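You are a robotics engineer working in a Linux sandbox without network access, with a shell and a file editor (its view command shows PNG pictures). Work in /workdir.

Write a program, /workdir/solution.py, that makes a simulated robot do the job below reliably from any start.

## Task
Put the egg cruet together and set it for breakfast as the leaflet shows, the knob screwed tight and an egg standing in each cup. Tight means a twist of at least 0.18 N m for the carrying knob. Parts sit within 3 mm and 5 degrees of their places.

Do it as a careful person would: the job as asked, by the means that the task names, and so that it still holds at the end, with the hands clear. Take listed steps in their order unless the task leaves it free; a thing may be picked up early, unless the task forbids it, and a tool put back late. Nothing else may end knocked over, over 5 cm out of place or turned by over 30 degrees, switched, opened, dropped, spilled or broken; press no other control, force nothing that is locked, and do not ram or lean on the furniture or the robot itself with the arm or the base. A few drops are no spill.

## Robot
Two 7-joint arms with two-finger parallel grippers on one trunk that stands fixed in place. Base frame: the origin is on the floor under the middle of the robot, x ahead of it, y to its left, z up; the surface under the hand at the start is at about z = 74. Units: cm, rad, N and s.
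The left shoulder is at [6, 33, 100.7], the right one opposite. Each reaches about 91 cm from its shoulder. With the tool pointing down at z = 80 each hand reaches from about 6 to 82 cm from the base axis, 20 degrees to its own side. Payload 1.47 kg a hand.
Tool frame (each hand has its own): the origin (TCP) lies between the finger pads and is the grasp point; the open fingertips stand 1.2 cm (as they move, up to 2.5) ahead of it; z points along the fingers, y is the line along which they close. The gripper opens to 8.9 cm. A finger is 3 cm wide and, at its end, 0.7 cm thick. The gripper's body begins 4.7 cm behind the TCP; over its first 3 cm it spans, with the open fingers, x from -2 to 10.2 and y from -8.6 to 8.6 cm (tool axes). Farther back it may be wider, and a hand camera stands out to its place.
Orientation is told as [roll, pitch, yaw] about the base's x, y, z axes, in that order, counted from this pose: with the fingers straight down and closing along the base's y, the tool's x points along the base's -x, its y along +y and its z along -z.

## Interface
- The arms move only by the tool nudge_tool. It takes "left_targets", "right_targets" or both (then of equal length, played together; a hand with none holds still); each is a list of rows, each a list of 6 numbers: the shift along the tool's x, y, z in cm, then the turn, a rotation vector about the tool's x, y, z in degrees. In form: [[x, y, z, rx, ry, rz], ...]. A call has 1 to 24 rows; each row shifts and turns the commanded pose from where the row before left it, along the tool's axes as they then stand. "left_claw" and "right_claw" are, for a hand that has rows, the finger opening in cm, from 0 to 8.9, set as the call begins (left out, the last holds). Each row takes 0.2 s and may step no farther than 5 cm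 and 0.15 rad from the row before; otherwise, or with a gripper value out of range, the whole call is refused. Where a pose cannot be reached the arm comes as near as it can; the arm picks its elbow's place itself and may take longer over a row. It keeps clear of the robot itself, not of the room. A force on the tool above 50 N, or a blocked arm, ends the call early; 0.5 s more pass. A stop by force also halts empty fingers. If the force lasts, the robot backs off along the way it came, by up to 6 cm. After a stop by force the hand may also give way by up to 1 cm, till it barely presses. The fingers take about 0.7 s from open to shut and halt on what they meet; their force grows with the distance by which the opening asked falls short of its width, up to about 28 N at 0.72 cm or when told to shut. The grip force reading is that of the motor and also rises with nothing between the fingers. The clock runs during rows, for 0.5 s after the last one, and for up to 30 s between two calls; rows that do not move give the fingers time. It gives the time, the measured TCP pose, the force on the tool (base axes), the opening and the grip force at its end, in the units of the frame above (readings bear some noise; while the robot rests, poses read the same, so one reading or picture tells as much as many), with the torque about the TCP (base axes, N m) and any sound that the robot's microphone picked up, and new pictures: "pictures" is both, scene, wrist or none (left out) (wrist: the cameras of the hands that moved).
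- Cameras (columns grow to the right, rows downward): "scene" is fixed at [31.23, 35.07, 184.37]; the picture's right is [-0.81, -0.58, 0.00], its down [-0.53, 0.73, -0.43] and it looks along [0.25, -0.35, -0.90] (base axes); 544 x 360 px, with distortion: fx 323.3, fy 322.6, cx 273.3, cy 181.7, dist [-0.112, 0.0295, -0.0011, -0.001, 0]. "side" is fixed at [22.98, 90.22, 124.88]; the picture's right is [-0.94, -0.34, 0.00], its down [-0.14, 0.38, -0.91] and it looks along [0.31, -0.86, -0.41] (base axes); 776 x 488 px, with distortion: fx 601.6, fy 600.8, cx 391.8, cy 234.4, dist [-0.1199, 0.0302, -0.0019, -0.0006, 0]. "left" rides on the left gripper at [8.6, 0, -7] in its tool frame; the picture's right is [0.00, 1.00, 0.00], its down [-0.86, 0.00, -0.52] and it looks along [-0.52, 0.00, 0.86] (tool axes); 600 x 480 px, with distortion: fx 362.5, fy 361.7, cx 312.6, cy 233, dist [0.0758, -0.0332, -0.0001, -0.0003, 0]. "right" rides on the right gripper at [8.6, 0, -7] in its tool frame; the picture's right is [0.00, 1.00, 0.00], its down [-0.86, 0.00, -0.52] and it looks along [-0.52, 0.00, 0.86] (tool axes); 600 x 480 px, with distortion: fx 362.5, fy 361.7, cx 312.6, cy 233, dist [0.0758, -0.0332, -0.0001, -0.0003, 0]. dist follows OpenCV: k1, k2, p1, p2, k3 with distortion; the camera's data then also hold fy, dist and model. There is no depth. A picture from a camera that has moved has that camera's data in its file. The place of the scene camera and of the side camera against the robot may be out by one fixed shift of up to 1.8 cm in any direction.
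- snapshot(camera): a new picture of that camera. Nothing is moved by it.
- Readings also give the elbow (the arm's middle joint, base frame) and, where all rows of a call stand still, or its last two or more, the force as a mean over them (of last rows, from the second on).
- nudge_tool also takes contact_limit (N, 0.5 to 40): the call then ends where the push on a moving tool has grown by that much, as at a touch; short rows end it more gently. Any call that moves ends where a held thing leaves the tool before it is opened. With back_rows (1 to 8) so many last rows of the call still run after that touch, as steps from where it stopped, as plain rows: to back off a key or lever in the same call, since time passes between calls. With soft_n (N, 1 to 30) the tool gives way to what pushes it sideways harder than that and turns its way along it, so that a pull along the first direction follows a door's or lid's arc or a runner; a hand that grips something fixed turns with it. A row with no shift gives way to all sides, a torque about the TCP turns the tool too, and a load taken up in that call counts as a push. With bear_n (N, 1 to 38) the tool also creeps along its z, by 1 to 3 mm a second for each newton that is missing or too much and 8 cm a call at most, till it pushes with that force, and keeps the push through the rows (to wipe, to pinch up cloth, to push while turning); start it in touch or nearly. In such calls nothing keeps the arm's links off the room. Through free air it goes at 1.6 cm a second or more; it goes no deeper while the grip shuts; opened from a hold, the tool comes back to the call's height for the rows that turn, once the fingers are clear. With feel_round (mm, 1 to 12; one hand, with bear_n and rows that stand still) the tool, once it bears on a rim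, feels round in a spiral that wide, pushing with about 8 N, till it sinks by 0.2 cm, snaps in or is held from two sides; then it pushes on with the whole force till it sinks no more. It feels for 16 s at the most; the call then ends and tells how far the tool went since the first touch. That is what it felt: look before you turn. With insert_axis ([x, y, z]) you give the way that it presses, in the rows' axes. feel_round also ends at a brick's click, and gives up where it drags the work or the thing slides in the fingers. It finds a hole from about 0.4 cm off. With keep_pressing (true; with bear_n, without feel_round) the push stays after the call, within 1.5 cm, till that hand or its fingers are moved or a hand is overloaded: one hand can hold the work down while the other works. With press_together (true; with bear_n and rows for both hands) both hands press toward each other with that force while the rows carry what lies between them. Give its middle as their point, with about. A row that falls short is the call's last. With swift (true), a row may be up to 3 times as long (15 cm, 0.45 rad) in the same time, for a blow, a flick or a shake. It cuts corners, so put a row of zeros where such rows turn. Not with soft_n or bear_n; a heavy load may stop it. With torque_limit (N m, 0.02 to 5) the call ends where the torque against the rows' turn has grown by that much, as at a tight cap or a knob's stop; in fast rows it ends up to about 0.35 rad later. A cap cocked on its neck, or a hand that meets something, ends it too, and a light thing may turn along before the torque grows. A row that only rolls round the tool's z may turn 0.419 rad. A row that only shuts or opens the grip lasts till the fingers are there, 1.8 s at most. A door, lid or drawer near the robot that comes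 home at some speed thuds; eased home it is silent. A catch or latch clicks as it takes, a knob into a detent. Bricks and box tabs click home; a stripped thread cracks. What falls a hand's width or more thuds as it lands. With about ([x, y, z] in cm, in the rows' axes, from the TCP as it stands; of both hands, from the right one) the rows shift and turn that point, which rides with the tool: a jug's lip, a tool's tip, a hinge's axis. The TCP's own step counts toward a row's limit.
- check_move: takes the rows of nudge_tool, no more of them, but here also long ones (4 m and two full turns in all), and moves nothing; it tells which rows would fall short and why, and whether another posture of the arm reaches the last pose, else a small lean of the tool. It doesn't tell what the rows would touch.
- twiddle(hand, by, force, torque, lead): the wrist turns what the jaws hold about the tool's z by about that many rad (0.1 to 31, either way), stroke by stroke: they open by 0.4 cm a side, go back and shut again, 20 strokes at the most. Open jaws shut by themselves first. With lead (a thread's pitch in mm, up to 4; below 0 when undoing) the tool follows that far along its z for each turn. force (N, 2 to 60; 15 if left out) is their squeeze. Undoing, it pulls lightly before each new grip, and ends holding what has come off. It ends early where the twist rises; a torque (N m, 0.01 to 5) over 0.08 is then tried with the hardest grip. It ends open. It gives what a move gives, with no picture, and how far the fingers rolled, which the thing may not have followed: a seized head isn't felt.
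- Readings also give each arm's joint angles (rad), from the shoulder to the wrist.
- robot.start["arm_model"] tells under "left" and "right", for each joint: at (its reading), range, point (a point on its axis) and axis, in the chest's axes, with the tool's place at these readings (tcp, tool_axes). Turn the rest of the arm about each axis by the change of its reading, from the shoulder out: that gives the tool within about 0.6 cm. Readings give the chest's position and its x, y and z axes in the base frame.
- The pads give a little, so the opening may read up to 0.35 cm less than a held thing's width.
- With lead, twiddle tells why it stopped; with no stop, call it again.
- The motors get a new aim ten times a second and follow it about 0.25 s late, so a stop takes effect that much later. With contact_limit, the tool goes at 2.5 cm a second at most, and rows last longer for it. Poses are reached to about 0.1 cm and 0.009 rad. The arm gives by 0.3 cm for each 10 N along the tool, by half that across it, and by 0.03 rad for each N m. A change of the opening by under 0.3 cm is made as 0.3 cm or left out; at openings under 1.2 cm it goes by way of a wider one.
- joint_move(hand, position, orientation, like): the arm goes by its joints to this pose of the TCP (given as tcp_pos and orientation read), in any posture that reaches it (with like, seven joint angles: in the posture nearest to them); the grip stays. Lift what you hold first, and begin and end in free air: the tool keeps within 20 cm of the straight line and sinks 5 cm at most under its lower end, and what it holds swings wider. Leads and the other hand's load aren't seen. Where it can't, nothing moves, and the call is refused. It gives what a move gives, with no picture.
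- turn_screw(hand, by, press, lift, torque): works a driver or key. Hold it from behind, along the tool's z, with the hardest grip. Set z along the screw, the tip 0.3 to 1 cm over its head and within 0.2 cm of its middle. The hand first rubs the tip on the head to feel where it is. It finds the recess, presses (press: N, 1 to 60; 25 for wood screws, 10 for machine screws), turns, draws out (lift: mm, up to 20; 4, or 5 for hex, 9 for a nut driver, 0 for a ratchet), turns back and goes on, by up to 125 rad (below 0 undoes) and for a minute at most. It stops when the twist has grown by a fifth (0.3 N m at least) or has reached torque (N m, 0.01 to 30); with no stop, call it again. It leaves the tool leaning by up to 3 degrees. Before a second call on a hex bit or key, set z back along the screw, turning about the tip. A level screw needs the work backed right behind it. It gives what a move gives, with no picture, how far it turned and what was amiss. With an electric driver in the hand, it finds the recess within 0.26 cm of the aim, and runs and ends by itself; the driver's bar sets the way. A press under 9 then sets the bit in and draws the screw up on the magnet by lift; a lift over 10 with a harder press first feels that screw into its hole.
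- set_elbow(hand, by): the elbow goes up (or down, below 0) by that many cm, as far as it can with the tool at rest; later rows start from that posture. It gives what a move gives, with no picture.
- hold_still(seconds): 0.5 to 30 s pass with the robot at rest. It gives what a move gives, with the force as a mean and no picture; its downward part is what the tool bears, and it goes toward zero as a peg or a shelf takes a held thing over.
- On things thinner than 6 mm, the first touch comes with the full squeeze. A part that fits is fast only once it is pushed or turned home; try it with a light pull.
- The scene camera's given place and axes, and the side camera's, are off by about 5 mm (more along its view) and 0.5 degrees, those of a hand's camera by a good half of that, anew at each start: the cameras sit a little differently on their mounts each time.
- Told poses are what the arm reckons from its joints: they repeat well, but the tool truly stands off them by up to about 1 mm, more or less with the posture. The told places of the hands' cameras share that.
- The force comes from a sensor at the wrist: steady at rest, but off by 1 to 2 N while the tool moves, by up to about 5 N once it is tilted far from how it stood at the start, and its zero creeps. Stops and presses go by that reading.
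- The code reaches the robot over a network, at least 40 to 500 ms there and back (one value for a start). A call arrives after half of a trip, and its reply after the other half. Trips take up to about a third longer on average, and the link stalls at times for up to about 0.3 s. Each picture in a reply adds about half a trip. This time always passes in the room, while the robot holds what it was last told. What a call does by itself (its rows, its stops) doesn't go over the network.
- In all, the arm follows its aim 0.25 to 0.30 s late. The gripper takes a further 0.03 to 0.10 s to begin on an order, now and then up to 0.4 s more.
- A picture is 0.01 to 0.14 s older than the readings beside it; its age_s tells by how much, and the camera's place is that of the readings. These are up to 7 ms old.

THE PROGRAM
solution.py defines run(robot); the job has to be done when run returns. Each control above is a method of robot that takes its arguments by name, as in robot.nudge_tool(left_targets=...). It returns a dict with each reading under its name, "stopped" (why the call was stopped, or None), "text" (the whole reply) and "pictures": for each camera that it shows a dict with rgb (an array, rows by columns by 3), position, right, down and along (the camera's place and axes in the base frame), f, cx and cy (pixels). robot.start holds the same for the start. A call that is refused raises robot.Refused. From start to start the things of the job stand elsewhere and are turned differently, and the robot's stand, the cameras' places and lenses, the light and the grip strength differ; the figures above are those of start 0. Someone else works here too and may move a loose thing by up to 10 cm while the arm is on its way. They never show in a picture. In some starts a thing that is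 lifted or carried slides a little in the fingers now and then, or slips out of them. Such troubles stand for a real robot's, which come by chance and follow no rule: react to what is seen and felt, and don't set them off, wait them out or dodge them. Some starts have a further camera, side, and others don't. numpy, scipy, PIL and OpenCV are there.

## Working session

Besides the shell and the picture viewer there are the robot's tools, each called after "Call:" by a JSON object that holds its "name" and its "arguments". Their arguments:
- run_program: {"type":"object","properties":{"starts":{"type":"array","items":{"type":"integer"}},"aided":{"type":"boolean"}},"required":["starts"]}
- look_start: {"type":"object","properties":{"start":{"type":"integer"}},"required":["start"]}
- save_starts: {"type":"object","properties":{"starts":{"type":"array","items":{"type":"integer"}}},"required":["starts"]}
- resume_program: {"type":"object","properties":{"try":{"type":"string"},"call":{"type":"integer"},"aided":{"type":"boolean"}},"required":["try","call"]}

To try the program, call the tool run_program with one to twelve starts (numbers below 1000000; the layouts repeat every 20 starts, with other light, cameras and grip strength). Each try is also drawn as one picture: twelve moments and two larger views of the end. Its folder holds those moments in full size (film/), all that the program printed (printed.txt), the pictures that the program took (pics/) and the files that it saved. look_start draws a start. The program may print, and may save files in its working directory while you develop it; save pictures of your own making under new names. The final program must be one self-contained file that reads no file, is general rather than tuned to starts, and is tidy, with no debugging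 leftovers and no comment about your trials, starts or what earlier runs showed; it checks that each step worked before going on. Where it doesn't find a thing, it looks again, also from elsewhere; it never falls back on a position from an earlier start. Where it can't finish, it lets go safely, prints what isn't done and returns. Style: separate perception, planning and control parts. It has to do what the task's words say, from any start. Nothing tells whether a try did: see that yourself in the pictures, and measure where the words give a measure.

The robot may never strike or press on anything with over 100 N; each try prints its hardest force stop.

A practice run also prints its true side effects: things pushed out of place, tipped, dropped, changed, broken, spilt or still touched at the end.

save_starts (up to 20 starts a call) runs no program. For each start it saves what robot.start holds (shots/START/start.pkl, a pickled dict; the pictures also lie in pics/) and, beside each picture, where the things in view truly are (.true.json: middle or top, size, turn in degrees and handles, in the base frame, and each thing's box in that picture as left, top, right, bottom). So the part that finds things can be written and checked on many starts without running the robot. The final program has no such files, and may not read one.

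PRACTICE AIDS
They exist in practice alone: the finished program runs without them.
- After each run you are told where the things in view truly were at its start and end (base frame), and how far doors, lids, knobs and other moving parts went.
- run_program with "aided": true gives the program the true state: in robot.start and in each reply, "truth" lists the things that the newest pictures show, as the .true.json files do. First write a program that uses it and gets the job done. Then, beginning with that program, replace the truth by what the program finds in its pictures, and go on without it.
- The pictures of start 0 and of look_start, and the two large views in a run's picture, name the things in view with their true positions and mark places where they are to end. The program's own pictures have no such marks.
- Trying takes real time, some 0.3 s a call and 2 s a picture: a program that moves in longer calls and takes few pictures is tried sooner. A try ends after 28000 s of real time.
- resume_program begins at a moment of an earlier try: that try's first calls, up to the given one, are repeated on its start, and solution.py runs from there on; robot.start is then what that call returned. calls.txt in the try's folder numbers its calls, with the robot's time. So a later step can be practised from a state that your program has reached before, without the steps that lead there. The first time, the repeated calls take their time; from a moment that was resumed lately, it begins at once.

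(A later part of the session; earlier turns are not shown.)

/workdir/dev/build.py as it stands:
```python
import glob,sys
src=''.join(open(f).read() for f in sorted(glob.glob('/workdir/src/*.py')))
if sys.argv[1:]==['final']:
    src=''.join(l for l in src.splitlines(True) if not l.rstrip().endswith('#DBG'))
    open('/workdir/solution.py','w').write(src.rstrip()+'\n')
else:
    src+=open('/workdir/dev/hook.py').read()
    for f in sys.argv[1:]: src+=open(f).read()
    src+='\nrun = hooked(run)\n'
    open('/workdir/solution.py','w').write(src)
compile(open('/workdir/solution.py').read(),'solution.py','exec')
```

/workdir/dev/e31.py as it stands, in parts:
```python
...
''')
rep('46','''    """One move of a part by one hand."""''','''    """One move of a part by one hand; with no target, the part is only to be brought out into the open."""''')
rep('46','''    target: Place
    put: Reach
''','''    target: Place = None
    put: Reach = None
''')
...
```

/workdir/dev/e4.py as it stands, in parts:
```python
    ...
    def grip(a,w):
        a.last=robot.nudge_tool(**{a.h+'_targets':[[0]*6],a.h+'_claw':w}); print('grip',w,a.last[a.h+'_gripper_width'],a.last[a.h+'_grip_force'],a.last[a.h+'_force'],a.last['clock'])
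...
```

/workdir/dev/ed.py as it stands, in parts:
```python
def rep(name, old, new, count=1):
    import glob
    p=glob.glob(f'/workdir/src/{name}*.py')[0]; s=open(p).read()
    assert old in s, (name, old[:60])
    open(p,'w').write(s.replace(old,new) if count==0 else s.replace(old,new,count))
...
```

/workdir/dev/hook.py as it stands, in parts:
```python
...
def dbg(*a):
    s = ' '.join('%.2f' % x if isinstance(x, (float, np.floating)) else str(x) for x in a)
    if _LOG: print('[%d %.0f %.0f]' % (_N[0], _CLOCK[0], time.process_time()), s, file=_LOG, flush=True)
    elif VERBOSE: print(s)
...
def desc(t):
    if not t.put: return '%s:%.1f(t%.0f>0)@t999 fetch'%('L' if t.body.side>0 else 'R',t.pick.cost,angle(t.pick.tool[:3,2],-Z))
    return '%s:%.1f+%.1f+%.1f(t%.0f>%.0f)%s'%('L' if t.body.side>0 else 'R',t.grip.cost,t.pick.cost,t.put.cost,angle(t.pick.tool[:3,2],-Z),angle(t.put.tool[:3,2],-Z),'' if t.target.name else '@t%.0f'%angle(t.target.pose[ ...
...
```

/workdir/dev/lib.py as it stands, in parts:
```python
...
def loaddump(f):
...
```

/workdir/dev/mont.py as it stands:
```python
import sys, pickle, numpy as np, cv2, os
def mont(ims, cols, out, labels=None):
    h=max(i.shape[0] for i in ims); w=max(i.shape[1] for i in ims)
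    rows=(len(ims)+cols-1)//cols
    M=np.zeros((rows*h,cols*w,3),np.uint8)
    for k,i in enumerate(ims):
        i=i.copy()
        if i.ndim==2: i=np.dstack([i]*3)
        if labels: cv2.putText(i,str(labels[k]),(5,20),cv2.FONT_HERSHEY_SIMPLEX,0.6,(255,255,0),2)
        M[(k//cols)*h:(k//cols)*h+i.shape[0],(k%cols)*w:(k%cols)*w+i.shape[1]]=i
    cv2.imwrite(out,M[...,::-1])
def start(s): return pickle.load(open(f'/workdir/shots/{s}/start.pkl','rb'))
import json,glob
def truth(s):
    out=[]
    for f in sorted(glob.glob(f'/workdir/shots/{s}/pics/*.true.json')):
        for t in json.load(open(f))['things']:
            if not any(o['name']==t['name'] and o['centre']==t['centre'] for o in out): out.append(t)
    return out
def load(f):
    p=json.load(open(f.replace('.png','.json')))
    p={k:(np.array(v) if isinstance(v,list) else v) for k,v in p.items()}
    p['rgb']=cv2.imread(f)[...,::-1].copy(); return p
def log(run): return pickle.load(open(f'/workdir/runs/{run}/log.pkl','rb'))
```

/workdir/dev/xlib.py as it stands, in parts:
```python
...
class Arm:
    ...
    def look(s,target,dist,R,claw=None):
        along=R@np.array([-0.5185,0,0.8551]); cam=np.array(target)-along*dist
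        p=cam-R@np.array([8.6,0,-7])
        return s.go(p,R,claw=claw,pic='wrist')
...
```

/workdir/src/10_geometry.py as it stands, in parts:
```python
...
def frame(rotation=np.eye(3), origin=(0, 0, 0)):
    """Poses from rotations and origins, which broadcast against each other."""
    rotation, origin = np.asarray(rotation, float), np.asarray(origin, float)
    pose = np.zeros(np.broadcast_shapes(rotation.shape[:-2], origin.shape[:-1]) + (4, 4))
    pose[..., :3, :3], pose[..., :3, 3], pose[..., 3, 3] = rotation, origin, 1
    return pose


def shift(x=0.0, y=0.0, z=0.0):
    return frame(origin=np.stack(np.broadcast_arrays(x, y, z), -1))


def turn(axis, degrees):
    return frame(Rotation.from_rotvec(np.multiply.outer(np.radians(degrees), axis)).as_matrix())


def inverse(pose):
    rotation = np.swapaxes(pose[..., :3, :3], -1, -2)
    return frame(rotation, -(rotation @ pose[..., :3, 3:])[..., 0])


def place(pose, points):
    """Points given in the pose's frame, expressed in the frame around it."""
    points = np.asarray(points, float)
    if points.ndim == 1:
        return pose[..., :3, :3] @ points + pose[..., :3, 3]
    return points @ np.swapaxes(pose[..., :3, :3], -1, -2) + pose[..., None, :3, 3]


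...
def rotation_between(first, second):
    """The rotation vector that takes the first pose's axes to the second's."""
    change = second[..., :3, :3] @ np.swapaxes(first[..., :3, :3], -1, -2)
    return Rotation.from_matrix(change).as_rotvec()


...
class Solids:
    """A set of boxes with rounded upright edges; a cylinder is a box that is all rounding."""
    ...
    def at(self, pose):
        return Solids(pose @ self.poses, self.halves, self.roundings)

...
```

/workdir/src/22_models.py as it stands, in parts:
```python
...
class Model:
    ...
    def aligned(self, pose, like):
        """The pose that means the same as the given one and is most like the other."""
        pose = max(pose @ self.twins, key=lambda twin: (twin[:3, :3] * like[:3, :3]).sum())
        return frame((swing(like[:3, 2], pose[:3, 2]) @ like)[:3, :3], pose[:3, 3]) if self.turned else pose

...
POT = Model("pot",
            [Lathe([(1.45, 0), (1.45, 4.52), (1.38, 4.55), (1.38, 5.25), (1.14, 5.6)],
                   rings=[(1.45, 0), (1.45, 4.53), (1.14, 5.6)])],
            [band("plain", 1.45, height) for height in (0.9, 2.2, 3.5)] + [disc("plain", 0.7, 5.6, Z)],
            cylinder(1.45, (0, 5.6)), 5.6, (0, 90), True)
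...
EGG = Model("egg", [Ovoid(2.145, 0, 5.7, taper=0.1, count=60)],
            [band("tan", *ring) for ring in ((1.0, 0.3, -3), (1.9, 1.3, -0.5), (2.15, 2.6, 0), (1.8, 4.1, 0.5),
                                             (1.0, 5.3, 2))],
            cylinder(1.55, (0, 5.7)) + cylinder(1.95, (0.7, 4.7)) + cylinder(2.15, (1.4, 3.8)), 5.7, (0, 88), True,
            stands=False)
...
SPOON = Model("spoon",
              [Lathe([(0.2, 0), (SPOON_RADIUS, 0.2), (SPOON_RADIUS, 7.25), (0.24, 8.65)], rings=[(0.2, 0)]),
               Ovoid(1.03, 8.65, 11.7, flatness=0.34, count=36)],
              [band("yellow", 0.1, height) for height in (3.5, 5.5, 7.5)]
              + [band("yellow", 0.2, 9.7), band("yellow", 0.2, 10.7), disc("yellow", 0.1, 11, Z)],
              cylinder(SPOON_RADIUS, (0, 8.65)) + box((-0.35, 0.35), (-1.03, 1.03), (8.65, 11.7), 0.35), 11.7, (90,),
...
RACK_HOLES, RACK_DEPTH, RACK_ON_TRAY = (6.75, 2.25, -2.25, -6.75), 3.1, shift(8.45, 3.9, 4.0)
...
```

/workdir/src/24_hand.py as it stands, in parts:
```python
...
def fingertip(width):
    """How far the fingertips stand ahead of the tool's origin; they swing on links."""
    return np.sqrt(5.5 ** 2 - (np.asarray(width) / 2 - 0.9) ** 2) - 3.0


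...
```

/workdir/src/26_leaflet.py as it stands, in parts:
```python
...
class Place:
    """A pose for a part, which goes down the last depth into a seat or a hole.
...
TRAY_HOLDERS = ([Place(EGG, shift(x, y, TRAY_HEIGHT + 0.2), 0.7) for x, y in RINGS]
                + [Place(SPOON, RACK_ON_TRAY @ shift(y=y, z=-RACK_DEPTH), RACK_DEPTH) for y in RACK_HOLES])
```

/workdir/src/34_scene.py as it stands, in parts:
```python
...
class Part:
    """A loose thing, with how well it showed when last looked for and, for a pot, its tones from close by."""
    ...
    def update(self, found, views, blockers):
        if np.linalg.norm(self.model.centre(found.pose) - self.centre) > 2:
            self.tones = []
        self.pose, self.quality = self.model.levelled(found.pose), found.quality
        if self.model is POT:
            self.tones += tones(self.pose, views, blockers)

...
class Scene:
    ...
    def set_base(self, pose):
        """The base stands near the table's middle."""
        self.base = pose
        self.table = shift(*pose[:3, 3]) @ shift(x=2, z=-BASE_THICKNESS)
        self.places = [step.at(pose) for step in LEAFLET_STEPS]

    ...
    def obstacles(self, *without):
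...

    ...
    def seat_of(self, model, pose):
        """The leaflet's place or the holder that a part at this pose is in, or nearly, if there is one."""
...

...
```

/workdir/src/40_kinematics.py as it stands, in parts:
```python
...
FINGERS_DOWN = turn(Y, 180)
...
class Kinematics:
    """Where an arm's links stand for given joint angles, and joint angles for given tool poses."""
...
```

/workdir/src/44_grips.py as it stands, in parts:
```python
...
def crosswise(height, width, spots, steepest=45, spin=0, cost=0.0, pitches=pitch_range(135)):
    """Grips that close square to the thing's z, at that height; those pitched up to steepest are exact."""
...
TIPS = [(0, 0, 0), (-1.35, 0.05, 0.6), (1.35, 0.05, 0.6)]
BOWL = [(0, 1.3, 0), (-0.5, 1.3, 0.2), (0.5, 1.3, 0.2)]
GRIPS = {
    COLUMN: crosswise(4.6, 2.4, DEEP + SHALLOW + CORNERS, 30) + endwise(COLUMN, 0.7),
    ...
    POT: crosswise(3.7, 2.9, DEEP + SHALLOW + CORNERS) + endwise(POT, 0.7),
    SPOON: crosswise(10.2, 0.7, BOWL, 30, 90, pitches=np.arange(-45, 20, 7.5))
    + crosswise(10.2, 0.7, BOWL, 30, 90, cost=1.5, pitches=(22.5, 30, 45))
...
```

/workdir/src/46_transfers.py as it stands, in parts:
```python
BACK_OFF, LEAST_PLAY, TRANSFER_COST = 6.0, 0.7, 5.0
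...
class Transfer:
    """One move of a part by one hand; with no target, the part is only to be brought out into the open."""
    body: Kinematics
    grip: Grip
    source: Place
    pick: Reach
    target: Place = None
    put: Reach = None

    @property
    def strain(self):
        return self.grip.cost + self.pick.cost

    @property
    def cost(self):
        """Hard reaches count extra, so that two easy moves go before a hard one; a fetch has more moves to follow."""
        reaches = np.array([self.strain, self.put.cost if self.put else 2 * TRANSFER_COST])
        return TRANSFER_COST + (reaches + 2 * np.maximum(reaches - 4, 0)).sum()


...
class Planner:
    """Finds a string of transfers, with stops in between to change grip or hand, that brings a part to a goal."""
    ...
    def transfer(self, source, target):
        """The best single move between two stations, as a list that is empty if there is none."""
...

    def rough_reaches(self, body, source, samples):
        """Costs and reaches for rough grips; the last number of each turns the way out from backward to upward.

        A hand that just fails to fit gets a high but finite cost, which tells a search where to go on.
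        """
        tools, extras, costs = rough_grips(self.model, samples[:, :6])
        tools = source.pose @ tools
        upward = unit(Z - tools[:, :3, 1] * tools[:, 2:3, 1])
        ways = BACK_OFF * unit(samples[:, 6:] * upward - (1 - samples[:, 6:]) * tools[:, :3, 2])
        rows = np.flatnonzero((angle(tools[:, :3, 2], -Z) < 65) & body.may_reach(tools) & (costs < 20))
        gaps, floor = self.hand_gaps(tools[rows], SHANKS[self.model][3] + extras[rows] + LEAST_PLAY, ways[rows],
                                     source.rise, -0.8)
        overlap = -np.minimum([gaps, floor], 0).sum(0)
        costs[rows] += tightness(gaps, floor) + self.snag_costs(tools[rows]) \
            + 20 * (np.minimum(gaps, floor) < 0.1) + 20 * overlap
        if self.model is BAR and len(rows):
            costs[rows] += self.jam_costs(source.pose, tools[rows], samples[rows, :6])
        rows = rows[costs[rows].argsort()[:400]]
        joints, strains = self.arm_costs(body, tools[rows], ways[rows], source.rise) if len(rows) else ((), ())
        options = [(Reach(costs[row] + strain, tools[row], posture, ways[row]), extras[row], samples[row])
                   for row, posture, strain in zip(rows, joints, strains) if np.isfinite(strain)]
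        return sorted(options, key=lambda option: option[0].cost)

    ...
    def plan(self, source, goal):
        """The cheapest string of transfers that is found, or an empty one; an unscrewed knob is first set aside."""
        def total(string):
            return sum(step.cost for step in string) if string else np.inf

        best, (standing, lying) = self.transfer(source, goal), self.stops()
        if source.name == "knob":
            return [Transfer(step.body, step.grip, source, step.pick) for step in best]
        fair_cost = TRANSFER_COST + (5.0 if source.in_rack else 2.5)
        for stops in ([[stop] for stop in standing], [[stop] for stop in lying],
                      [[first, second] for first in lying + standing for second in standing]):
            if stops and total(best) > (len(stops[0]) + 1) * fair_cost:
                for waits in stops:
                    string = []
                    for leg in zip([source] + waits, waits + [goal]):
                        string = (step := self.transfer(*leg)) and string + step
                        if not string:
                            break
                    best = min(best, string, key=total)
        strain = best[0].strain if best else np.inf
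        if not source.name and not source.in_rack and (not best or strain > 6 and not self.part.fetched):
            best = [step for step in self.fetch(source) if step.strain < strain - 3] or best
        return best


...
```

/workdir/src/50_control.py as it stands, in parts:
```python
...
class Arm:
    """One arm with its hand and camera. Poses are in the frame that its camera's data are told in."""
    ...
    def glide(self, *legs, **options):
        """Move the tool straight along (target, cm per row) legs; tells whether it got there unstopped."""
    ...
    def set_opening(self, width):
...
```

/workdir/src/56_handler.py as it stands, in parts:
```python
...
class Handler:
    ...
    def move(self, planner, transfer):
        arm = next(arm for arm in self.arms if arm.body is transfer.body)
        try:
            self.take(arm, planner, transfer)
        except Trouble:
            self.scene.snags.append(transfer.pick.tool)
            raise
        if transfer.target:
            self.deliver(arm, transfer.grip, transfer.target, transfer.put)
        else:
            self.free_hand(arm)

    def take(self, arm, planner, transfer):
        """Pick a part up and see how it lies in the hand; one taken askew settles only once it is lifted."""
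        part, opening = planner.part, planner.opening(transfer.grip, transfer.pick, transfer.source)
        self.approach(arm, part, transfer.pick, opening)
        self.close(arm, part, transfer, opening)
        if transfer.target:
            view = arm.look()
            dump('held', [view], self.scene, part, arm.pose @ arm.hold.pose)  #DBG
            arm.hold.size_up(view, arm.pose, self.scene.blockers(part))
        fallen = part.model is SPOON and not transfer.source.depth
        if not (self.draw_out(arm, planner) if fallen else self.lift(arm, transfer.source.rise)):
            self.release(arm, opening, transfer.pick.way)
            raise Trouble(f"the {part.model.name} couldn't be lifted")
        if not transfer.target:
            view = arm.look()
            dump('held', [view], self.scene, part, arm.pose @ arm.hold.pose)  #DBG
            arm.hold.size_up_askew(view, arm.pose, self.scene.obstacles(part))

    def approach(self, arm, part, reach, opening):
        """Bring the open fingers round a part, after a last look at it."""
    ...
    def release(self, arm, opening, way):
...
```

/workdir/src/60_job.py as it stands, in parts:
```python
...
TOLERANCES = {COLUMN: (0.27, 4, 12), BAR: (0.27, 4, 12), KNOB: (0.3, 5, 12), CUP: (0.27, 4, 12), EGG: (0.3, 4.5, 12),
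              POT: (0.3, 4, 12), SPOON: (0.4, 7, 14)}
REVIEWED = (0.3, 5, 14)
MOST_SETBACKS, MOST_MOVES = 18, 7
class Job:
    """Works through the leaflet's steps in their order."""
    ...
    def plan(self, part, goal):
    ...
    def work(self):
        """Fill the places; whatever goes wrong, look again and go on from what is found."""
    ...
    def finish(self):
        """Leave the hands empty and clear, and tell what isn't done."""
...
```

```bash
cd /workdir; cat dev/lib.py dev/ed.py; cat dev/t92.py | head -40; ls runs/*/d*_inspect.pkl 2>/dev/null | tail -5; ls runs | wc -l; du -sh runs; cat src/10_geometry.py | sed -n 1,100p
```

```text
import glob as _g, os as _o
for _f in sorted(_g.glob('/workdir/src/*.py')): exec(compile(open(_f).read(),_f,'exec'))
exec(open("/workdir/dev/hook.py").read())
from mont import mont, start, truth, load, log
np.set_printoptions(suppress=True,linewidth=200,precision=3)
def crop(v,c,r,out=300,pts=(),cols=((255,0,0),(0,255,0),(0,255,255))):
    uv,d=v.project(np.array(c,float)); R=r*v.focal[0]/d; k=R*2/out
    M=np.array([[k,0,uv[0]-R],[0,k,uv[1]-R]])
    im=np.clip(cv2.warpAffine(v.image,M,(out,out),flags=cv2.INTER_CUBIC|cv2.WARP_INVERSE_MAP),0,255).astype(np.uint8)
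    for P,col in zip(pts,cols):
        for q in (v.project(P)[0]-(uv-R))/k:
            if 0<=q[0]<out-2 and 0<=q[1]<out-2: im[int(q[1]+.5):int(q[1]+.5)+2,int(q[0]+.5):int(q[0]+.5)+2]=col
    return im
def outline(shapes,pose,v):
    out=[]
    for s in shapes:
        P,T,ok=s.edges(place(inverse(pose),v.eye)[None]); out.append(place(pose,P[0][ok[0]]))
    return np.concatenate(out)
import pickle, glob
def survey(s):
    f=glob.glob(f'/workdir/runs/00[78]_start{s}/survey.pkl')[0]
    d=pickle.load(open(f,'rb')); views=[]
    for o in d['views']:
        v=View(o['pic']); v.pose=o['pose']; v.told=o['told']; v.hand=Solids(*o['hand']); views.append(v)
    sc=Scene.__new__(Scene); sc.filled={}; sc.snags=[]; sc.set_base(d['base']); sc.trays=[]; sc.holders=[]; sc.furniture=NOTHING; sc.parts=[]
    _TRUTH[:]=truth(s%20)
    return views,sc
def plane(v,o,u,w,ur,vr,res,step=1,gain=1):
    us=np.arange(ur[0],ur[1],res); vs=np.arange(vr[1],vr[0],-res)
    W,U=np.meshgrid(vs,us,indexing='ij'); P=np.asarray(o)+U[...,None]*np.asarray(u)+W[...,None]*np.asarray(w)
    im=np.clip(gain*cv2.remap(v.image,v.project(P)[0].astype(np.float32),None,cv2.INTER_CUBIC),0,255).astype(np.uint8)
    for a in np.arange(np.ceil(ur[0]/step)*step,ur[1],step):
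        c=int(round((a-ur[0])/res))
        if c<im.shape[1]: im[::6,c]=(0,255,255); cv2.putText(im,'%g'%a,(c+1,im.shape[0]-3),0,0.4,(255,0,0),1)
    for a in np.arange(np.ceil(vr[0]/step)*step,vr[1],step):
        r=int(round((vr[1]-a)/res))
        if r<im.shape[0]: im[r,::6]=(0,255,255); cv2.putText(im,'%g'%a,(1,r-1),0,0.4,(255,0,0),1)
    return im
MODELS={m.name:m for m in STOCK}
def loaddump(f):
    d=pickle.load(open(f,'rb')); views=[]
    for o in d['views']:
        v=View(o['pic']); v.pose=o['pose']; v.told=o['told']; v.hand=Solids(*o['hand']); views.append(v)
    sc=Scene.__new__(Scene); sc.filled={}; sc.snags=[]; sc.set_base(d['base']); sc.table=d['table']; sc.trays=d['trays']; sc.furniture=Solids(*d['furn'])
    sc.holders=[h.at(sc.trays[-1]) for h in TRAY_HOLDERS]; sc.rack=sc.trays[-1]@RACK_ON_TRAY; sc.parts=[Part(MODELS[n],p) for n,p in d['parts']]
    part=d['part'] and Part(MODELS[d['part'][0]],d['part'][1])
    _TRUTH[:]=d['truth']
    return views,sc,part,d
def seen(model,pose,v,blockers=NOTHING):
    P=outline(model.shapes,pose,v); return P[v.sees(P,blockers)]
def replayed(RUN):
    d=pickle.load(open(f'/workdir/tmp/{RUN}.pkl','rb')); _TRUTH[:]=truth(int(RUN.split('start')[1])%20)
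    def V(n,w=8.9):
        v=View(load(f'/workdir/runs/{RUN}/pics/{n}.png'),*d['ref'][n.split('_')[1]]); v.hand=finger_solids(w).at(v.told@inverse(CAMERA)); v.name=n; return v
    sc=Scene.__new__(Scene); sc.filled={}; sc.snags=[]; sc.set_base(d['base']); sc.table=d['table']; sc.trays=d['trays']; sc.furniture=d['furn']
    sc.holders=[h.at(sc.trays[-1]) for h in TRAY_HOLDERS]; sc.rack=sc.trays[-1]@RACK_ON_TRAY; sc.parts=[Part(MODELS[n],p,q) for n,p,q in d['parts']]
    return sc,V,[V(n) for n in d['names']]
def rep(name, old, new, count=1):
    import glob
    p=glob.glob(f'/workdir/src/{name}*.py')[0]; s=open(p).read()
    assert old in s, (name, old[:60])
    open(p,'w').write(s.replace(old,new) if count==0 else s.replace(old,new,count))
def cut(name, a, b, new):
    import glob
    p=glob.glob(f'/workdir/src/{name}*.py')[0]; s=open(p).read()
    i=s.index(a); j=s.index(b,i) if b else len(s)
    open(p,'w').write(s[:i]+new+s[j:])
from lib import *
st=start(19); bodies=[Kinematics(st,h) for h in ('left','right')]; bodies[0].other,bodies[1].other=bodies[::-1]
views,sc,part,d=loaddump('../runs/033_start139/d103_inspect.pkl'); q=np.array(st['left_joint angles'])
for qual in (1,0,0,0,0,0,0):
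    part.quality=qual; ch,tot=viewpoints(sc,bodies[0],q,part)
    rays=[place(t,CAMERA[:3,3])-part.centre for t,_ in ch]
    print(qual,'%.1f'%tot,[(round(np.degrees(np.arctan2(r[1],r[0]))),round(float(angle(r,Z))),round(np.linalg.norm(r))) for r in rays])
runs/033_start139/d117_inspect.pkl
runs/033_start139/d123_inspect.pkl
runs/033_start63/d079_inspect.pkl
runs/033_start63/d087_inspect.pkl
runs/033_start63/d093_inspect.pkl
150
11G	runs
# ======================================================================================
# Geometry
# ======================================================================================

X, Y, Z = np.eye(3)


def unit(vectors):
    vectors = np.asarray(vectors, float)
    return vectors / np.maximum(np.linalg.norm(vectors, axis=-1, keepdims=True), 1e-9)


def frame(rotation=np.eye(3), origin=(0, 0, 0)):
    """Poses from rotations and origins, which broadcast against each other."""
    rotation, origin = np.asarray(rotation, float), np.asarray(origin, float)
    pose = np.zeros(np.broadcast_shapes(rotation.shape[:-2], origin.shape[:-1]) + (4, 4))
    pose[..., :3, :3], pose[..., :3, 3], pose[..., 3, 3] = rotation, origin, 1
    return pose


def shift(x=0.0, y=0.0, z=0.0):
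    return frame(origin=np.stack(np.broadcast_arrays(x, y, z), -1))


def turn(axis, degrees):
    return frame(Rotation.from_rotvec(np.multiply.outer(np.radians(degrees), axis)).as_matrix())


def inverse(pose):
    rotation = np.swapaxes(pose[..., :3, :3], -1, -2)
    return frame(rotation, -(rotation @ pose[..., :3, 3:])[..., 0])


def place(pose, points):
    """Points given in the pose's frame, expressed in the frame around it."""
    points = np.asarray(points, float)
    if points.ndim == 1:
        return pose[..., :3, :3] @ points + pose[..., :3, 3]
    return points @ np.swapaxes(pose[..., :3, :3], -1, -2) + pose[..., None, :3, 3]


def products(first, second):
    """Every pose of the first set followed by every pose of the second."""
    return (np.reshape(first, (-1, 1, 4, 4)) @ np.reshape(second, (1, -1, 4, 4))).reshape(-1, 4, 4)


def moved(pose, step, pivot):
    """The pose after a shift step[:3] and a turn step[3:] about the pivot."""
    change = Rotation.from_rotvec(step[3:]).as_matrix()
    return frame(change, pivot + step[:3] - change @ pivot) @ pose


def rotation_between(first, second):
    """The rotation vector that takes the first pose's axes to the second's."""
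    change = second[..., :3, :3] @ np.swapaxes(first[..., :3, :3], -1, -2)
    return Rotation.from_matrix(change).as_rotvec()


def slid(pose, toward):
    """The pose after only the level shift and the turn about its z that lead toward another one."""
    return shift(*(toward - pose)[:2, 3]) @ pose @ turn(Z, np.degrees(rotation_between(pose, toward)[2]))


def angle(first, second):
    return np.degrees(np.arccos(np.clip((unit(first) * unit(second)).sum(-1), -1, 1)))


def swing(source, target):
    """The smallest turn that takes one direction to another."""
    return turn(unit(np.cross(source, target) + 1e-9 * Y), angle(source, target))


def span(reach, step):
    """Values from -reach to reach that include zero."""
    count = int(round(reach / step))
    return step * np.arange(-count, count + 1)


def lattice(xs, ys, zs=(0.0,)):
    return np.stack(np.meshgrid(xs, ys, zs, indexing="ij"), -1).reshape(-1, 3)


@dataclass
class Solids:
    """A set of boxes with rounded upright edges; a cylinder is a box that is all rounding."""
    poses: np.ndarray
    halves: np.ndarray
    roundings: np.ndarray

    def __add__(self, other):
        return Solids(np.concatenate([self.poses, other.poses]), np.concatenate([self.halves, other.halves]),
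                      np.concatenate([self.roundings, other.roundings]))

    def __getitem__(self, chosen):
        return Solids(self.poses[chosen], self.halves[chosen], self.roundings[chosen])

    def at(self, pose):
        return Solids(pose @ self.poses, self.halves, self.roundings)

    def grown(self, margin):
```

```bash
cd /workdir/dev; ls -d ../runs/*start{6,26,66,106} 2>/dev/null; cat > t93.py <<'E'
from lib import *
import sys
st=start(6); bodies=[Kinematics(st,h) for h in ('left','right')]; bodies[0].other,bodies[1].other=bodies[::-1]
f=sorted(glob.glob('../runs/*start106/d*_inspect.pkl')+glob.glob('../runs/*start66/d*_inspect.pkl'))[-1]
views,sc,part,d=loaddump(f); print(f,sc.base[:3,3])
def full():
    sc.filled={g:Part(g.model,g.pose.copy()) for g in sc.places}; sc.parts=list(sc.filled.values())
G={g.name:g for g in sc.places}
def pl(part,goal):
    seat=sc.seat_of(part.model,part.pose); return Planner(sc,bodies,part).plan(Place(part.model,part.pose,seat.depth,seat.name),goal)
if __name__=='__main__':
  for name,other in (('spoon 2',None),('spoon 2','spoon 4'),('spoon 4',None)):
    for spin in (0,15,28,45,65,90):
        full(); g=G[name]; p=sc.filled.pop(g); p.pose=p.pose@turn(Z,spin)
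        if other: sc.parts.remove(sc.filled.pop(G[other]))
        t=time.time(); plan=pl(p,g); print(name,'without',other,spin,[desc(t) for t in plan],'%.1fs'%(time.time()-t))
E
python t93.py
```

```text
../runs/006_start6
../runs/007_start26
../runs/018_start6
../runs/023_start66
../runs/026_start106
../runs/026_start106/d754_inspect.pkl [63.344  7.436 75.724]
spoon 2 without None 0 ['L:0.0+2.1+2.1(t0>0)'] 0.2s
spoon 2 without None 15 [] 0.0s
spoon 2 without None 28 [] 0.0s
spoon 2 without None 45 [] 0.0s
spoon 2 without None 65 [] 0.0s
spoon 2 without None 90 [] 0.0s
spoon 2 without spoon 4 0 ['L:0.2+0.4+0.4(t0>0)'] 0.2s
spoon 2 without spoon 4 15 ['L:0.2+1.3+0.4(t0>0)'] 0.2s
spoon 2 without spoon 4 28 ['L:0.2+2.6+0.4(t0>0)'] 0.1s
spoon 2 without spoon 4 45 [] 0.0s
spoon 2 without spoon 4 65 [] 0.0s
spoon 2 without spoon 4 90 [] 0.0s
spoon 4 without None 0 ['L:0.2+0.5+0.5(t0>0)'] 0.2s
spoon 4 without None 15 ['L:0.2+1.5+0.5(t0>0)'] 0.2s
spoon 4 without None 28 ['L:0.2+2.9+0.5(t0>0)'] 0.1s
spoon 4 without None 45 [] 0.0s
spoon 4 without None 65 [] 0.0s
spoon 4 without None 90 [] 0.0s
```

```bash
cd /workdir/dev; cat > x3.py <<'E'
def run(robot):
    arm = Arm(robot, 'right')
    def tell(name):
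        arm.look()
        sp = sorted([t for t in _TRUTH if t['name'] == 'egg spoon'], key=lambda t: t['centre'][1])
        dbg(name, 'w', arm.width, arm.force, [(t['centre'], t['yaw'], t['tilt']) for t in sp])
    arm.glide((shift(z=-1.3) @ arm.pose, 0.2), contact_limit=4)
    arm.set_opening(1.6); arm.glide((shift(z=7) @ arm.pose, 1.0)); tell('dropped')
    foot = shift(63.4, 1.7, 74.9)
    def tool(spin, x=1.0, inset=0.9, up=0):
        return shift(z=up) @ foot @ turn(Z, spin) @ shift(y=-x) @ shift(z=10.2 + fingertip(0.7) - inset) @ turn(Z, 90) @ FINGERS_DOWN
    arm.glide((tool(0, up=6), 1.0))
    for spin in (12, 28, -45, 65, 88):
        arm.set_opening(3.0)
        arm.glide((tool(0, inset=0.2), 0.4), contact_limit=5); arm.set_opening(0)
        arm.glide(*[(tool(s, inset=0.2), 0.3) for s in np.linspace(0, spin, 10)[1:]], contact_limit=5)
        dbg(arm.stopped)
        arm.set_opening(1.4); arm.glide((shift(z=5) @ arm.pose, 1.0)); arm.glide((tool(0, 0, 1.3, 6), 1.0)); arm.set_opening(3.0); tell(f'twisted {spin}')
        arm.glide((tool(0, 0, 1.3), 0.4), contact_limit=5)
        for k in range(2):
            arm.set_opening(0); tell('pinched'); arm.set_opening(3.0)
        arm.glide((tool(0, up=6), 1.0)); tell('after')
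E
python build.py x3.py
```

```text
(no output)
```

Call:
{"name": "resume_program", "arguments": {"try": "035_start146", "call": 832, "aided": true}}

```text
start 146: the program ran to its end; ended at 1896 s after 95 calls; force stops 0; side effects: none; picture: runs/038_start146/film.png
truly, at the start (base frame, cm): wooden column middle [48.9, 28.4, 75.2], turned -91.0 degrees; spoon bar middle [77.0, 40.5, 75.4], turned 37.0 degrees; egg cup middle [57.4, 45.0, 77.1], turned -90.0 degrees; boiled egg middle [49.3, -21.6, 76.8], turned 2.0 degrees; egg cup middle [64.8, 26.8, 77.1], turned -170.0 degrees; boiled egg middle [49.4, -5.4, 76.8], turned 118.0 degrees; egg cup middle [65.9, 45.0, 77.1], turned -90.0 degrees; boiled egg middle [63.8, -16.3, 77.7], turned 153.0 degrees; egg cup middle [65.9, 36.5, 77.1], turned -90.0 degrees; boiled egg middle [71.8, -20.2, 77.5], turned -97.0 degrees; egg spoon middle [75.7, -9.4, 80.7], turned -92.0 degrees; egg spoon middle [75.6, -13.9, 80.7], turned -92.0 degrees; egg spoon middle [75.4, -18.4, 80.7], turned -92.0 degrees; egg spoon middle [75.2, -22.9, 80.7], turned -92.0 degrees; salt pot middle [64.7, -29.2, 77.7], turned -16.0 degrees; pepper pot middle [75.5, -31.9, 77.7], turned -137.0 degrees
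truly, at the end (base frame, cm): wooden column middle [63.3, 7.5, 78.1], turned -57.0 degrees; spoon bar middle [63.4, 7.5, 81.1], turned 90.0 degrees; egg cup middle [58.7, 3.9, 77.1], turned 88.0 degrees; boiled egg middle [58.6, 3.9, 79.7], turned -5.0 degrees; egg cup middle [68.1, 3.9, 77.1], turned 176.0 degrees; boiled egg middle [68.1, 3.9, 79.7], turned 154.0 degrees; egg cup middle [68.1, 11.1, 77.1], turned -99.0 degrees; boiled egg middle [68.1, 11.2, 79.7], turned 79.0 degrees; egg cup middle [58.8, 11.1, 77.1], turned -118.0 degrees; boiled egg middle [58.7, 11.2, 79.7], turned -32.0 degrees; egg spoon middle [63.5, 10.6, 80.7], turned 90.0 degrees; egg spoon middle [63.4, 13.5, 81.5], turned -90.0 degrees; egg spoon middle [63.3, 1.7, 80.7], turned -2.0 degrees; egg spoon middle [63.4, 4.4, 80.7], turned -91.0 degrees; salt pot middle [63.4, 16.6, 77.7], turned -54.0 degrees; pepper pot middle [63.4, -1.5, 77.7], turned -94.0 degrees
```

```bash
cd /workdir; cp bak/solution_034.py solution.py; cut -c1-260 runs/038*/log.txt
```

```text
[4 1750 0] dropped w 1.60 [-0.7  0.2 -0.6] [([63.5, 1.7, 80.7], -89.0, 0), ([63.4, 4.4, 80.7], -91.0, 0), ([63.5, 10.6, 80.7], 90.0, 3), ([63.3, 13.5, 81.5], -90.0, 6)]
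[9 1762 1] None
[14 1767 1] twisted 12 w 3.00 [-0.2  0.2 -0.4] [([63.3, 1.7, 80.7], -78.0, 0), ([63.4, 4.4, 80.7], -91.0, 0), ([63.5, 10.6, 80.7], 90.0, 3), ([63.3, 13.5, 81.5], -90.0, 6)]
[17 1773 1] pinched w 0.46 [-0.2  0.4 -0.1] [([63.3, 1.7, 80.7], -89.0, 1), ([63.4, 4.4, 80.7], -91.0, 0), ([63.5, 10.6, 80.7], 90.0, 3), ([63.3, 13.5, 81.5], -90.0, 6)]
[20 1776 1] pinched w 0.46 [-0.2  0.3 -0.3] [([63.3, 1.6, 80.7], -89.0, 1), ([63.4, 4.4, 80.7], -91.0, 0), ([63.5, 10.6, 80.7], 90.0, 3), ([63.3, 13.5, 81.5], -90.0, 6)]
[23 1780 1] after w 3.00 [-0.4  0.4 -0.4] [([63.4, 1.6, 80.7], -89.0, 1), ([63.4, 4.4, 80.7], -91.0, 0), ([63.5, 10.6, 80.7], 90.0, 3), ([63.3, 13.5, 81.5], -90.0, 6)]
[27 1788 1] None
[32 1794 1] twisted 28 w 3.00 [-0.4  0.4 -0.4] [([63.3, 1.7, 80.7], -62.0, 0), ([63.4, 4.4, 80.7], -91.0, 0), ([63.5, 10.6, 80.7], 90.0, 3), ([63.3, 13.5, 81.5], -90.0, 6)]
[35 1800 1] pinched w 0.46 [-0.5  0.3 -0.3] [([63.4, 1.8, 80.8], -89.0, 2), ([63.4, 4.4, 80.7], -91.0, 0), ([63.5, 10.6, 80.7], 90.0, 3), ([63.3, 13.5, 81.5], -90.0, 6)]
[38 1803 1] pinched w 0.46 [-0.3  0.4 -0.5] [([63.3, 1.7, 80.7], -90.0, 1), ([63.4, 4.4, 80.7], -91.0, 0), ([63.5, 10.6, 80.7], 90.0, 3), ([63.3, 13.5, 81.5], -90.0, 6)]
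[41 1807 1] after w 3.00 [-0.4  0.3 -0.6] [([63.4, 1.7, 80.7], -90.0, 0), ([63.4, 4.4, 80.7], -91.0, 0), ([63.5, 10.6, 80.7], 90.0, 3), ([63.3, 13.5, 81.5], -90.0, 6)]
[45 1815 1] None
[50 1822 1] twisted -45 w 3.00 [-0.5  0.4 -0.3] [([63.5, 1.7, 80.7], -135.0, 3), ([63.4, 4.4, 80.7], -91.0, 0), ([63.5, 10.6, 80.7], 90.0, 3), ([63.3, 13.5, 81.5], -90.0, 6)]
[53 1828 1] pinched w 0.46 [-0.5  0.4 -0.3] [([63.4, 1.6, 80.7], -90.0, 1), ([63.4, 4.4, 80.7], -91.0, 0), ([63.5, 10.6, 80.7], 90.0, 3), ([63.4, 13.5, 81.5], -90.0, 6)]
[56 1831 1] pinched w 0.46 [-0.7  0.5 -0.4] [([63.4, 1.8, 80.7], -90.0, 2), ([63.4, 4.4, 80.7], -91.0, 0), ([63.5, 10.6, 80.7], 90.0, 3), ([63.4, 13.5, 81.5], -90.0, 6)]
[59 1835 1] after w 3.00 [-0.4  0.5 -0.4] [([63.4, 1.8, 80.7], -90.0, 3), ([63.4, 4.4, 80.7], -91.0, 0), ([63.5, 10.6, 80.7], 90.0, 3), ([63.4, 13.5, 81.5], -90.0, 6)]
[63 1845 1] None
[68 1852 1] twisted 65 w 3.00 [-0.2  0.5 -0.6] [([63.4, 1.7, 80.7], -24.0, 0), ([63.4, 4.4, 80.7], -91.0, 0), ([63.5, 10.6, 80.7], 90.0, 3), ([63.4, 13.5, 81.5], -90.0, 6)]
[71 1858 1] pinched w 0.46 [-0.3  0.4 -0.4] [([63.4, 1.8, 80.7], -90.0, 1), ([63.4, 4.4, 80.7], -91.0, 0), ([63.5, 10.6, 80.7], 90.0, 3), ([63.4, 13.5, 81.5], -90.0, 6)]
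[74 1861 1] pinched w 0.46 [-0.3  0.5 -0.6] [([63.3, 1.8, 80.7], -90.0, 1), ([63.4, 4.4, 80.7], -91.0, 0), ([63.5, 10.6, 80.7], 90.0, 3), ([63.4, 13.5, 81.5], -90.0, 6)]
[77 1865 1] after w 3.00 [-0.4  0.3 -0.6] [([63.3, 1.8, 80.7], -90.0, 1), ([63.4, 4.4, 80.7], -91.0, 0), ([63.5, 10.6, 80.7], 90.0, 3), ([63.4, 13.5, 81.5], -90.0, 6)]
[81 1875 1] None
[86 1883 1] twisted 88 w 3.00 [-0.5  0.4 -0.6] [([63.4, 1.7, 80.7], -2.0, 0), ([63.4, 4.4, 80.7], -91.0, 0), ([63.5, 10.6, 80.7], 90.0, 3), ([63.4, 13.5, 81.5], -90.0, 6)]
[89 1889 1] pinched w 1.98 [-0.4  0.3 -0.6] [([63.4, 1.7, 80.7], -2.0, 1), ([63.4, 4.4, 80.7], -91.0, 0), ([63.5, 10.6, 80.7], 90.0, 3), ([63.4, 13.5, 81.5], -90.0, 6)]
[92 1892 1] pinched w 1.98 [-0.5  0.4 -0.7] [([63.4, 1.7, 80.7], -2.0, 1), ([63.4, 4.4, 80.7], -91.0, 0), ([63.5, 10.6, 80.7], 90.0, 3), ([63.4, 13.5, 81.5], -90.0, 6)]
[95 1896 1] after w 3.04 [-0.5  0.4 -0.5] [([63.3, 1.7, 80.7], -2.0, 0), ([63.4, 4.4, 80.7], -91.0, 0), ([63.5, 10.6, 80.7], 90.0, 3), ([63.4, 13.5, 81.5], -90.0, 6)]
[95 1896 1] end maxrss MB 99
```

```bash
cd /workdir/dev; cat ../runs/02[3-7]*/log.txt | grep "deviation spoon [1-4]" | sed 's/.*deviation spoon . \[//; s/\].*//' | python -c "
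import sys,numpy as np
a=np.array([list(map(float,l.split())) for l in sys.stdin]); s=np.sqrt(np.maximum(a[:,2]**2-a[:,1]**2,0))
print(len(a),'spin pct',np.percentile(s,[50,80,90,95,99,100]).round(1),'lean',np.percentile(a[:,1],[50,90,99]).round(1),'pos',np.percentile(a[:,0],[50,90,99]).round(2))"
cat ../runs/02[3-7]*/log.txt | grep "confirm spoon 0" | sed 's/.*confirm spoon //; s/\[//; s/\].*//' | python -c "
import sys,numpy as np
a=np.array([list(map(float,l.split())) for l in sys.stdin]); a=a[a[:,0]>0.38][:,1:]; s=np.sqrt(np.maximum(a[:,2]**2-a[:,1]**2,0))
print(len(a),'confirm spin pct',np.percentile(s,[50,80,90,95,99,100]).round(1))"
cat > t94.py <<'E'
from t93 import *
order=[g.name for g in sc.places]
def upto(name):
    full()
    for n in order[order.index(name)+1:]: sc.parts.remove(sc.filled.pop(G[n]))
for name in ('spoon 1','spoon 2','spoon 3','spoon 4'):
    out=[]
    for h in range(0,360,45):
        upto(name); g=G[name]; p=sc.filled.pop(g)
        p.pose=p.pose@shift(z=0.8+5.4)@turn(Z,h)@shift(x=0.1)@turn(Y,6.5)@turn(Z,-h)@shift(z=-5.4)
        out.append(len(pl(p,g)))
    print(name,'on the base top',out)
    out=[]
    for h in range(0,360,45):
        upto(name); g=G[name]; p=sc.filled.pop(g)
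        p.pose=p.pose@shift(z=0.8+5.3)@turn(Z,h)@turn(Y,13)@turn(Z,-h)@shift(z=-5.4)
        out.append(len(pl(p,g)))
    print(name,'on the base top, 13 deg',out)
for name in order[7:13]:
    out=[]
    for h in range(0,360,45):
        full(); g=G[name]; p=sc.filled.pop(g); c=2.2 if g.model is EGG else 0
        p.pose=p.pose@shift(z=c+(0.3 if g.model is POT else 0))@turn(Z,h)@turn(Y,10)@shift(z=-c)
        out.append(len(pl(p,g)))
    print(name,'in full cruet',out)
E
python t94.py
```

```text
123 spin pct [ 0.8  1.9  2.4  2.8  5.2 23.1] lean [1.6 3.5 4.6] pos [0.14 0.21 0.65]
263 confirm spin pct [ 0.6  1.5  2.3  2.8  6.2 11.9]
../runs/026_start106/d754_inspect.pkl [63.344  7.436 75.724]
spoon 1 on the base top [1, 1, 1, 1, 1, 1, 1, 1]
spoon 1 on the base top, 13 deg [1, 0, 0, 0, 1, 1, 1, 1]
spoon 2 on the base top [1, 1, 1, 1, 1, 1, 1, 1]
spoon 2 on the base top, 13 deg [1, 1, 1, 1, 1, 0, 0, 0]
spoon 3 on the base top [1, 1, 1, 1, 1, 1, 1, 1]
spoon 3 on the base top, 13 deg [1, 0, 1, 0, 1, 1, 1, 1]
spoon 4 on the base top [1, 1, 1, 1, 1, 1, 1, 1]
spoon 4 on the base top, 13 deg [1, 1, 1, 1, 1, 0, 1, 0]
egg 1 in full cruet [1, 1, 1, 1, 1, 1, 1, 1]
egg 2 in full cruet [1, 1, 1, 1, 1, 1, 1, 1]
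egg 3 in full cruet [1, 1, 1, 1, 1, 1, 1, 1]
egg 4 in full cruet [1, 1, 1, 1, 1, 1, 1, 1]
salt pot in full cruet [1, 1, 1, 1, 1, 1, 1, 1]
pepper pot in full cruet [1, 1, 1, 1, 1, 1, 1, 1]
```

```bash
cd /workdir/dev; cat > e61.py <<'E'
from ed import *
rep('44', '''BOWL = [(0, 1.3, 0), (-0.5, 1.3, 0.2), (0.5, 1.3, 0.2)]
''', '''BOWL, BOWL_HEIGHT, BOWL_WIDTH = [(0, 1.3, 0), (-0.5, 1.3, 0.2), (0.5, 1.3, 0.2)], 10.2, 2.1
''')
rep('44', 'crosswise(10.2, 0.7, BOWL', 'crosswise(BOWL_HEIGHT, 0.7, BOWL', 0)
rep('46', '''    """One move of a part by one hand; with no target, the part is only to be brought out into the open."""
''', '''    """One move of a part by one hand.

    With no target the part is only brought out into the open; with its source as the target it is only set right.
    """
''')
rep('46', '''    def rough_reaches(self''', '''    def squaring(self, goal):
        """A pinch that sets a spoon right in its place, as a list that is empty if there is none.

        The fingers come wide open, so they pass its bowl however that is turned, and the other spoons' too.
        """
        planner = Planner(self.scene, self.bodies, self.part,
                          [replace(grip, extra=BOWL_WIDTH - grip.width) for grip in self.grips])
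        planner.obstacles = self.scene.obstacles(*(part for part in self.scene.parts if part.model is SPOON))
        return planner.transfer(goal, goal)

    def rough_reaches(self''')
rep('46', '''        fair_cost = TRANSFER_COST''', '''        if self.model is SPOON and source.name == goal.name:
            twist = np.degrees(rotation_between(SPOON.aligned(source.pose, goal.pose), goal.pose)[2])
            if abs(twist) > 4 or not best:
                return self.squaring(goal) or best
        fair_cost = TRANSFER_COST''')
rep('56', '''        try:
            self.take(arm, planner, transfer)
''', '''        try:
            if transfer.source is transfer.target:
                self.square(arm, planner, transfer)
                return
            self.take(arm, planner, transfer)
''')
rep('56', '''    def take(self, arm, planner, transfer):''', '''    def square(self, arm, planner, transfer):
        """Set a spoon upright where it stands, and let the flat pads turn its bowl square.

        A bowl that they catch by its edges is turned a little, so that the next pinch can do the rest.
        """
        part, reach, wanted = planner.part, transfer.pick, transfer.target.pose
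        opening = planner.opening(transfer.grip, reach, transfer.target)
        self.approach(arm, part, reach, opening)
        arm.set_opening(0)
        error = inverse(wanted) @ SPOON.aligned(part.pose, wanted)
        twist = -15 * np.sign(error[1, 0]) if arm.width > BOWL_WIDTH / 2 else 0
        change = turn(Z, twist) @ shift(y=-place(error, BOWL_HEIGHT * Z)[1])
        arm.glide((wanted @ change @ inverse(wanted) @ arm.pose, 0.1), contact_limit=4)
        dbg('squared', arm.width, twist, change[:3, 3], arm.force, bool(arm.stopped))  #DBG
        self.release(arm, opening, reach.way)

    def take(self, arm, planner, transfer):''')
rep('60', 'SPOON: (0.4, 7, 14)}', 'SPOON: (0.4, 7, 7)}')
rep('60', 'REVIEWED = (0.3, 5, 14)', 'REVIEWED = (0.3, 5, 6)')
E
python e61.py; python t93.py; python t94.py | head -9
cat > x4.py <<'E'
def run(robot):
    arm = Arm(robot, 'right')
    def spoons():
        sp = sorted([t for t in _TRUTH if t['name'] == 'egg spoon'], key=lambda t: t['centre'][1])
        return [(t['centre'], t['yaw'], t['tilt']) for t in sp]
    arm.glide((shift(z=-1.3) @ arm.pose, 0.2), contact_limit=4)
    arm.glide((shift(-0.5, -1.2) @ arm.pose, 0.1), contact_limit=6)
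    arm.set_opening(1.6); arm.glide((shift(z=7) @ arm.pose, 1.0))
    for y, spin in ((1.7, -60), (4.35, 88), (10.7, 28)):
        def tool(spin, up=0):
            return shift(63.4, y, 74.9 + up) @ turn(Z, spin) @ shift(z=10.2 + fingertip(0.7) - 0.3) @ turn(Z, 90) @ FINGERS_DOWN
        arm.glide((tool(0, 6), 1.0)); arm.set_opening(2.5)
        arm.glide((tool(0), 0.4), contact_limit=5); arm.set_opening(0)
        arm.glide((tool(0, 1.9), 0.4), (tool(spin, 1.9), 0.4)); arm.glide((tool(spin, 0.6), 0.1), contact_limit=2)
        arm.set_opening(1.4); arm.glide((shift(z=5) @ arm.pose, 1.0))
    arm.glide((shift(-15, -15, 15) @ tool(0, 6), 2.0)); arm.set_opening(8.9); arm.glide((frame(FINGERS_DOWN[:3, :3], arm.pose[:3, 3]), 2.0))
    st = dict(robot.start); r = robot.snapshot(camera='left'); pics = dict(r['pictures']); r = robot.snapshot(camera='right'); pics.update(r['pictures'])
    st.update(robot.hold_still(seconds=0.5)); st['pictures'] = pics; robot.start = st; robot.snapshot(camera='scene')
    dbg('SPOONS', spoons())
    job = Job(robot); sc = job.scene; job.handler.knob_tight = True; job.lookout.surveyed = True
    d = pickle.load(open('/workdir/runs/026_start106/d754_inspect.pkl', 'rb'))
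    sc.set_base(d['base']); sc.table = d['table']; sc.trays = d['trays']; sc.furniture = Solids(*d['furn'])
    sc.holders = [h.at(sc.trays[-1]) for h in TRAY_HOLDERS]; sc.rack = sc.trays[-1] @ RACK_ON_TRAY
    sc.filled = {g: Part(g.model, g.pose.copy(), 0.8) for g in sc.places}; sc.parts = list(sc.filled.values())
    recover = job.recover; first = []
    job.recover = lambda: recover() if first else first.append(1)
    square = job.handler.square
    def sq(*a):
        square(*a); robot.snapshot(camera='scene'); dbg('SPOONS', spoons())
    job.handler.square = sq
    globals()['MOST_SETBACKS'] = 4
    job.work(); job.finish()
E
python build.py x4.py
```

```text
../runs/026_start106/d754_inspect.pkl [63.344  7.436 75.724]
spoon 2 without None 0 ['L:0.0+2.1+2.1(t0>0)'] 0.2s
spoon 2 without None 15 ['L:0.2+0.4+0.4(t0>0)'] 0.1s
spoon 2 without None 28 ['L:0.2+0.4+0.4(t0>0)'] 0.1s
spoon 2 without None 45 ['L:0.2+0.4+0.4(t0>0)'] 0.1s
spoon 2 without None 65 ['L:0.2+0.4+0.4(t0>0)'] 0.1s
spoon 2 without None 90 ['L:0.2+0.4+0.4(t0>0)'] 0.1s
spoon 2 without spoon 4 0 ['L:0.2+0.4+0.4(t0>0)'] 0.2s
spoon 2 without spoon 4 15 ['L:0.2+0.4+0.4(t0>0)'] 0.2s
spoon 2 without spoon 4 28 ['L:0.2+0.4+0.4(t0>0)'] 0.2s
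spoon 2 without spoon 4 45 ['L:0.2+0.4+0.4(t0>0)'] 0.1s
spoon 2 without spoon 4 65 ['L:0.2+0.4+0.4(t0>0)'] 0.1s
spoon 2 without spoon 4 90 ['L:0.2+0.4+0.4(t0>0)'] 0.1s
spoon 4 without None 0 ['L:0.2+0.5+0.5(t0>0)'] 0.2s
spoon 4 without None 15 ['L:0.0+0.1+0.1(t0>0)'] 0.3s
spoon 4 without None 28 ['L:0.0+0.1+0.1(t0>0)'] 0.3s
spoon 4 without None 45 ['L:0.0+0.1+0.1(t0>0)'] 0.1s
spoon 4 without None 65 ['L:0.0+0.1+0.1(t0>0)'] 0.1s
spoon 4 without None 90 ['L:0.0+0.1+0.1(t0>0)'] 0.1s
../runs/026_start106/d754_inspect.pkl [63.344  7.436 75.724]
spoon 1 on the base top [1, 1, 1, 1, 1, 1, 1, 1]
spoon 1 on the base top, 13 deg [1, 1, 1, 1, 1, 1, 1, 1]
spoon 2 on the base top [1, 1, 1, 1, 1, 1, 1, 1]
spoon 2 on the base top, 13 deg [1, 1, 1, 1, 1, 1, 1, 1]
spoon 3 on the base top [1, 1, 1, 1, 1, 1, 1, 1]
spoon 3 on the base top, 13 deg [1, 1, 1, 1, 1, 1, 1, 1]
spoon 4 on the base top [1, 1, 1, 1, 1, 1, 1, 1]
spoon 4 on the base top, 13 deg [1, 1, 1, 1, 1, 1, 1, 1]
```

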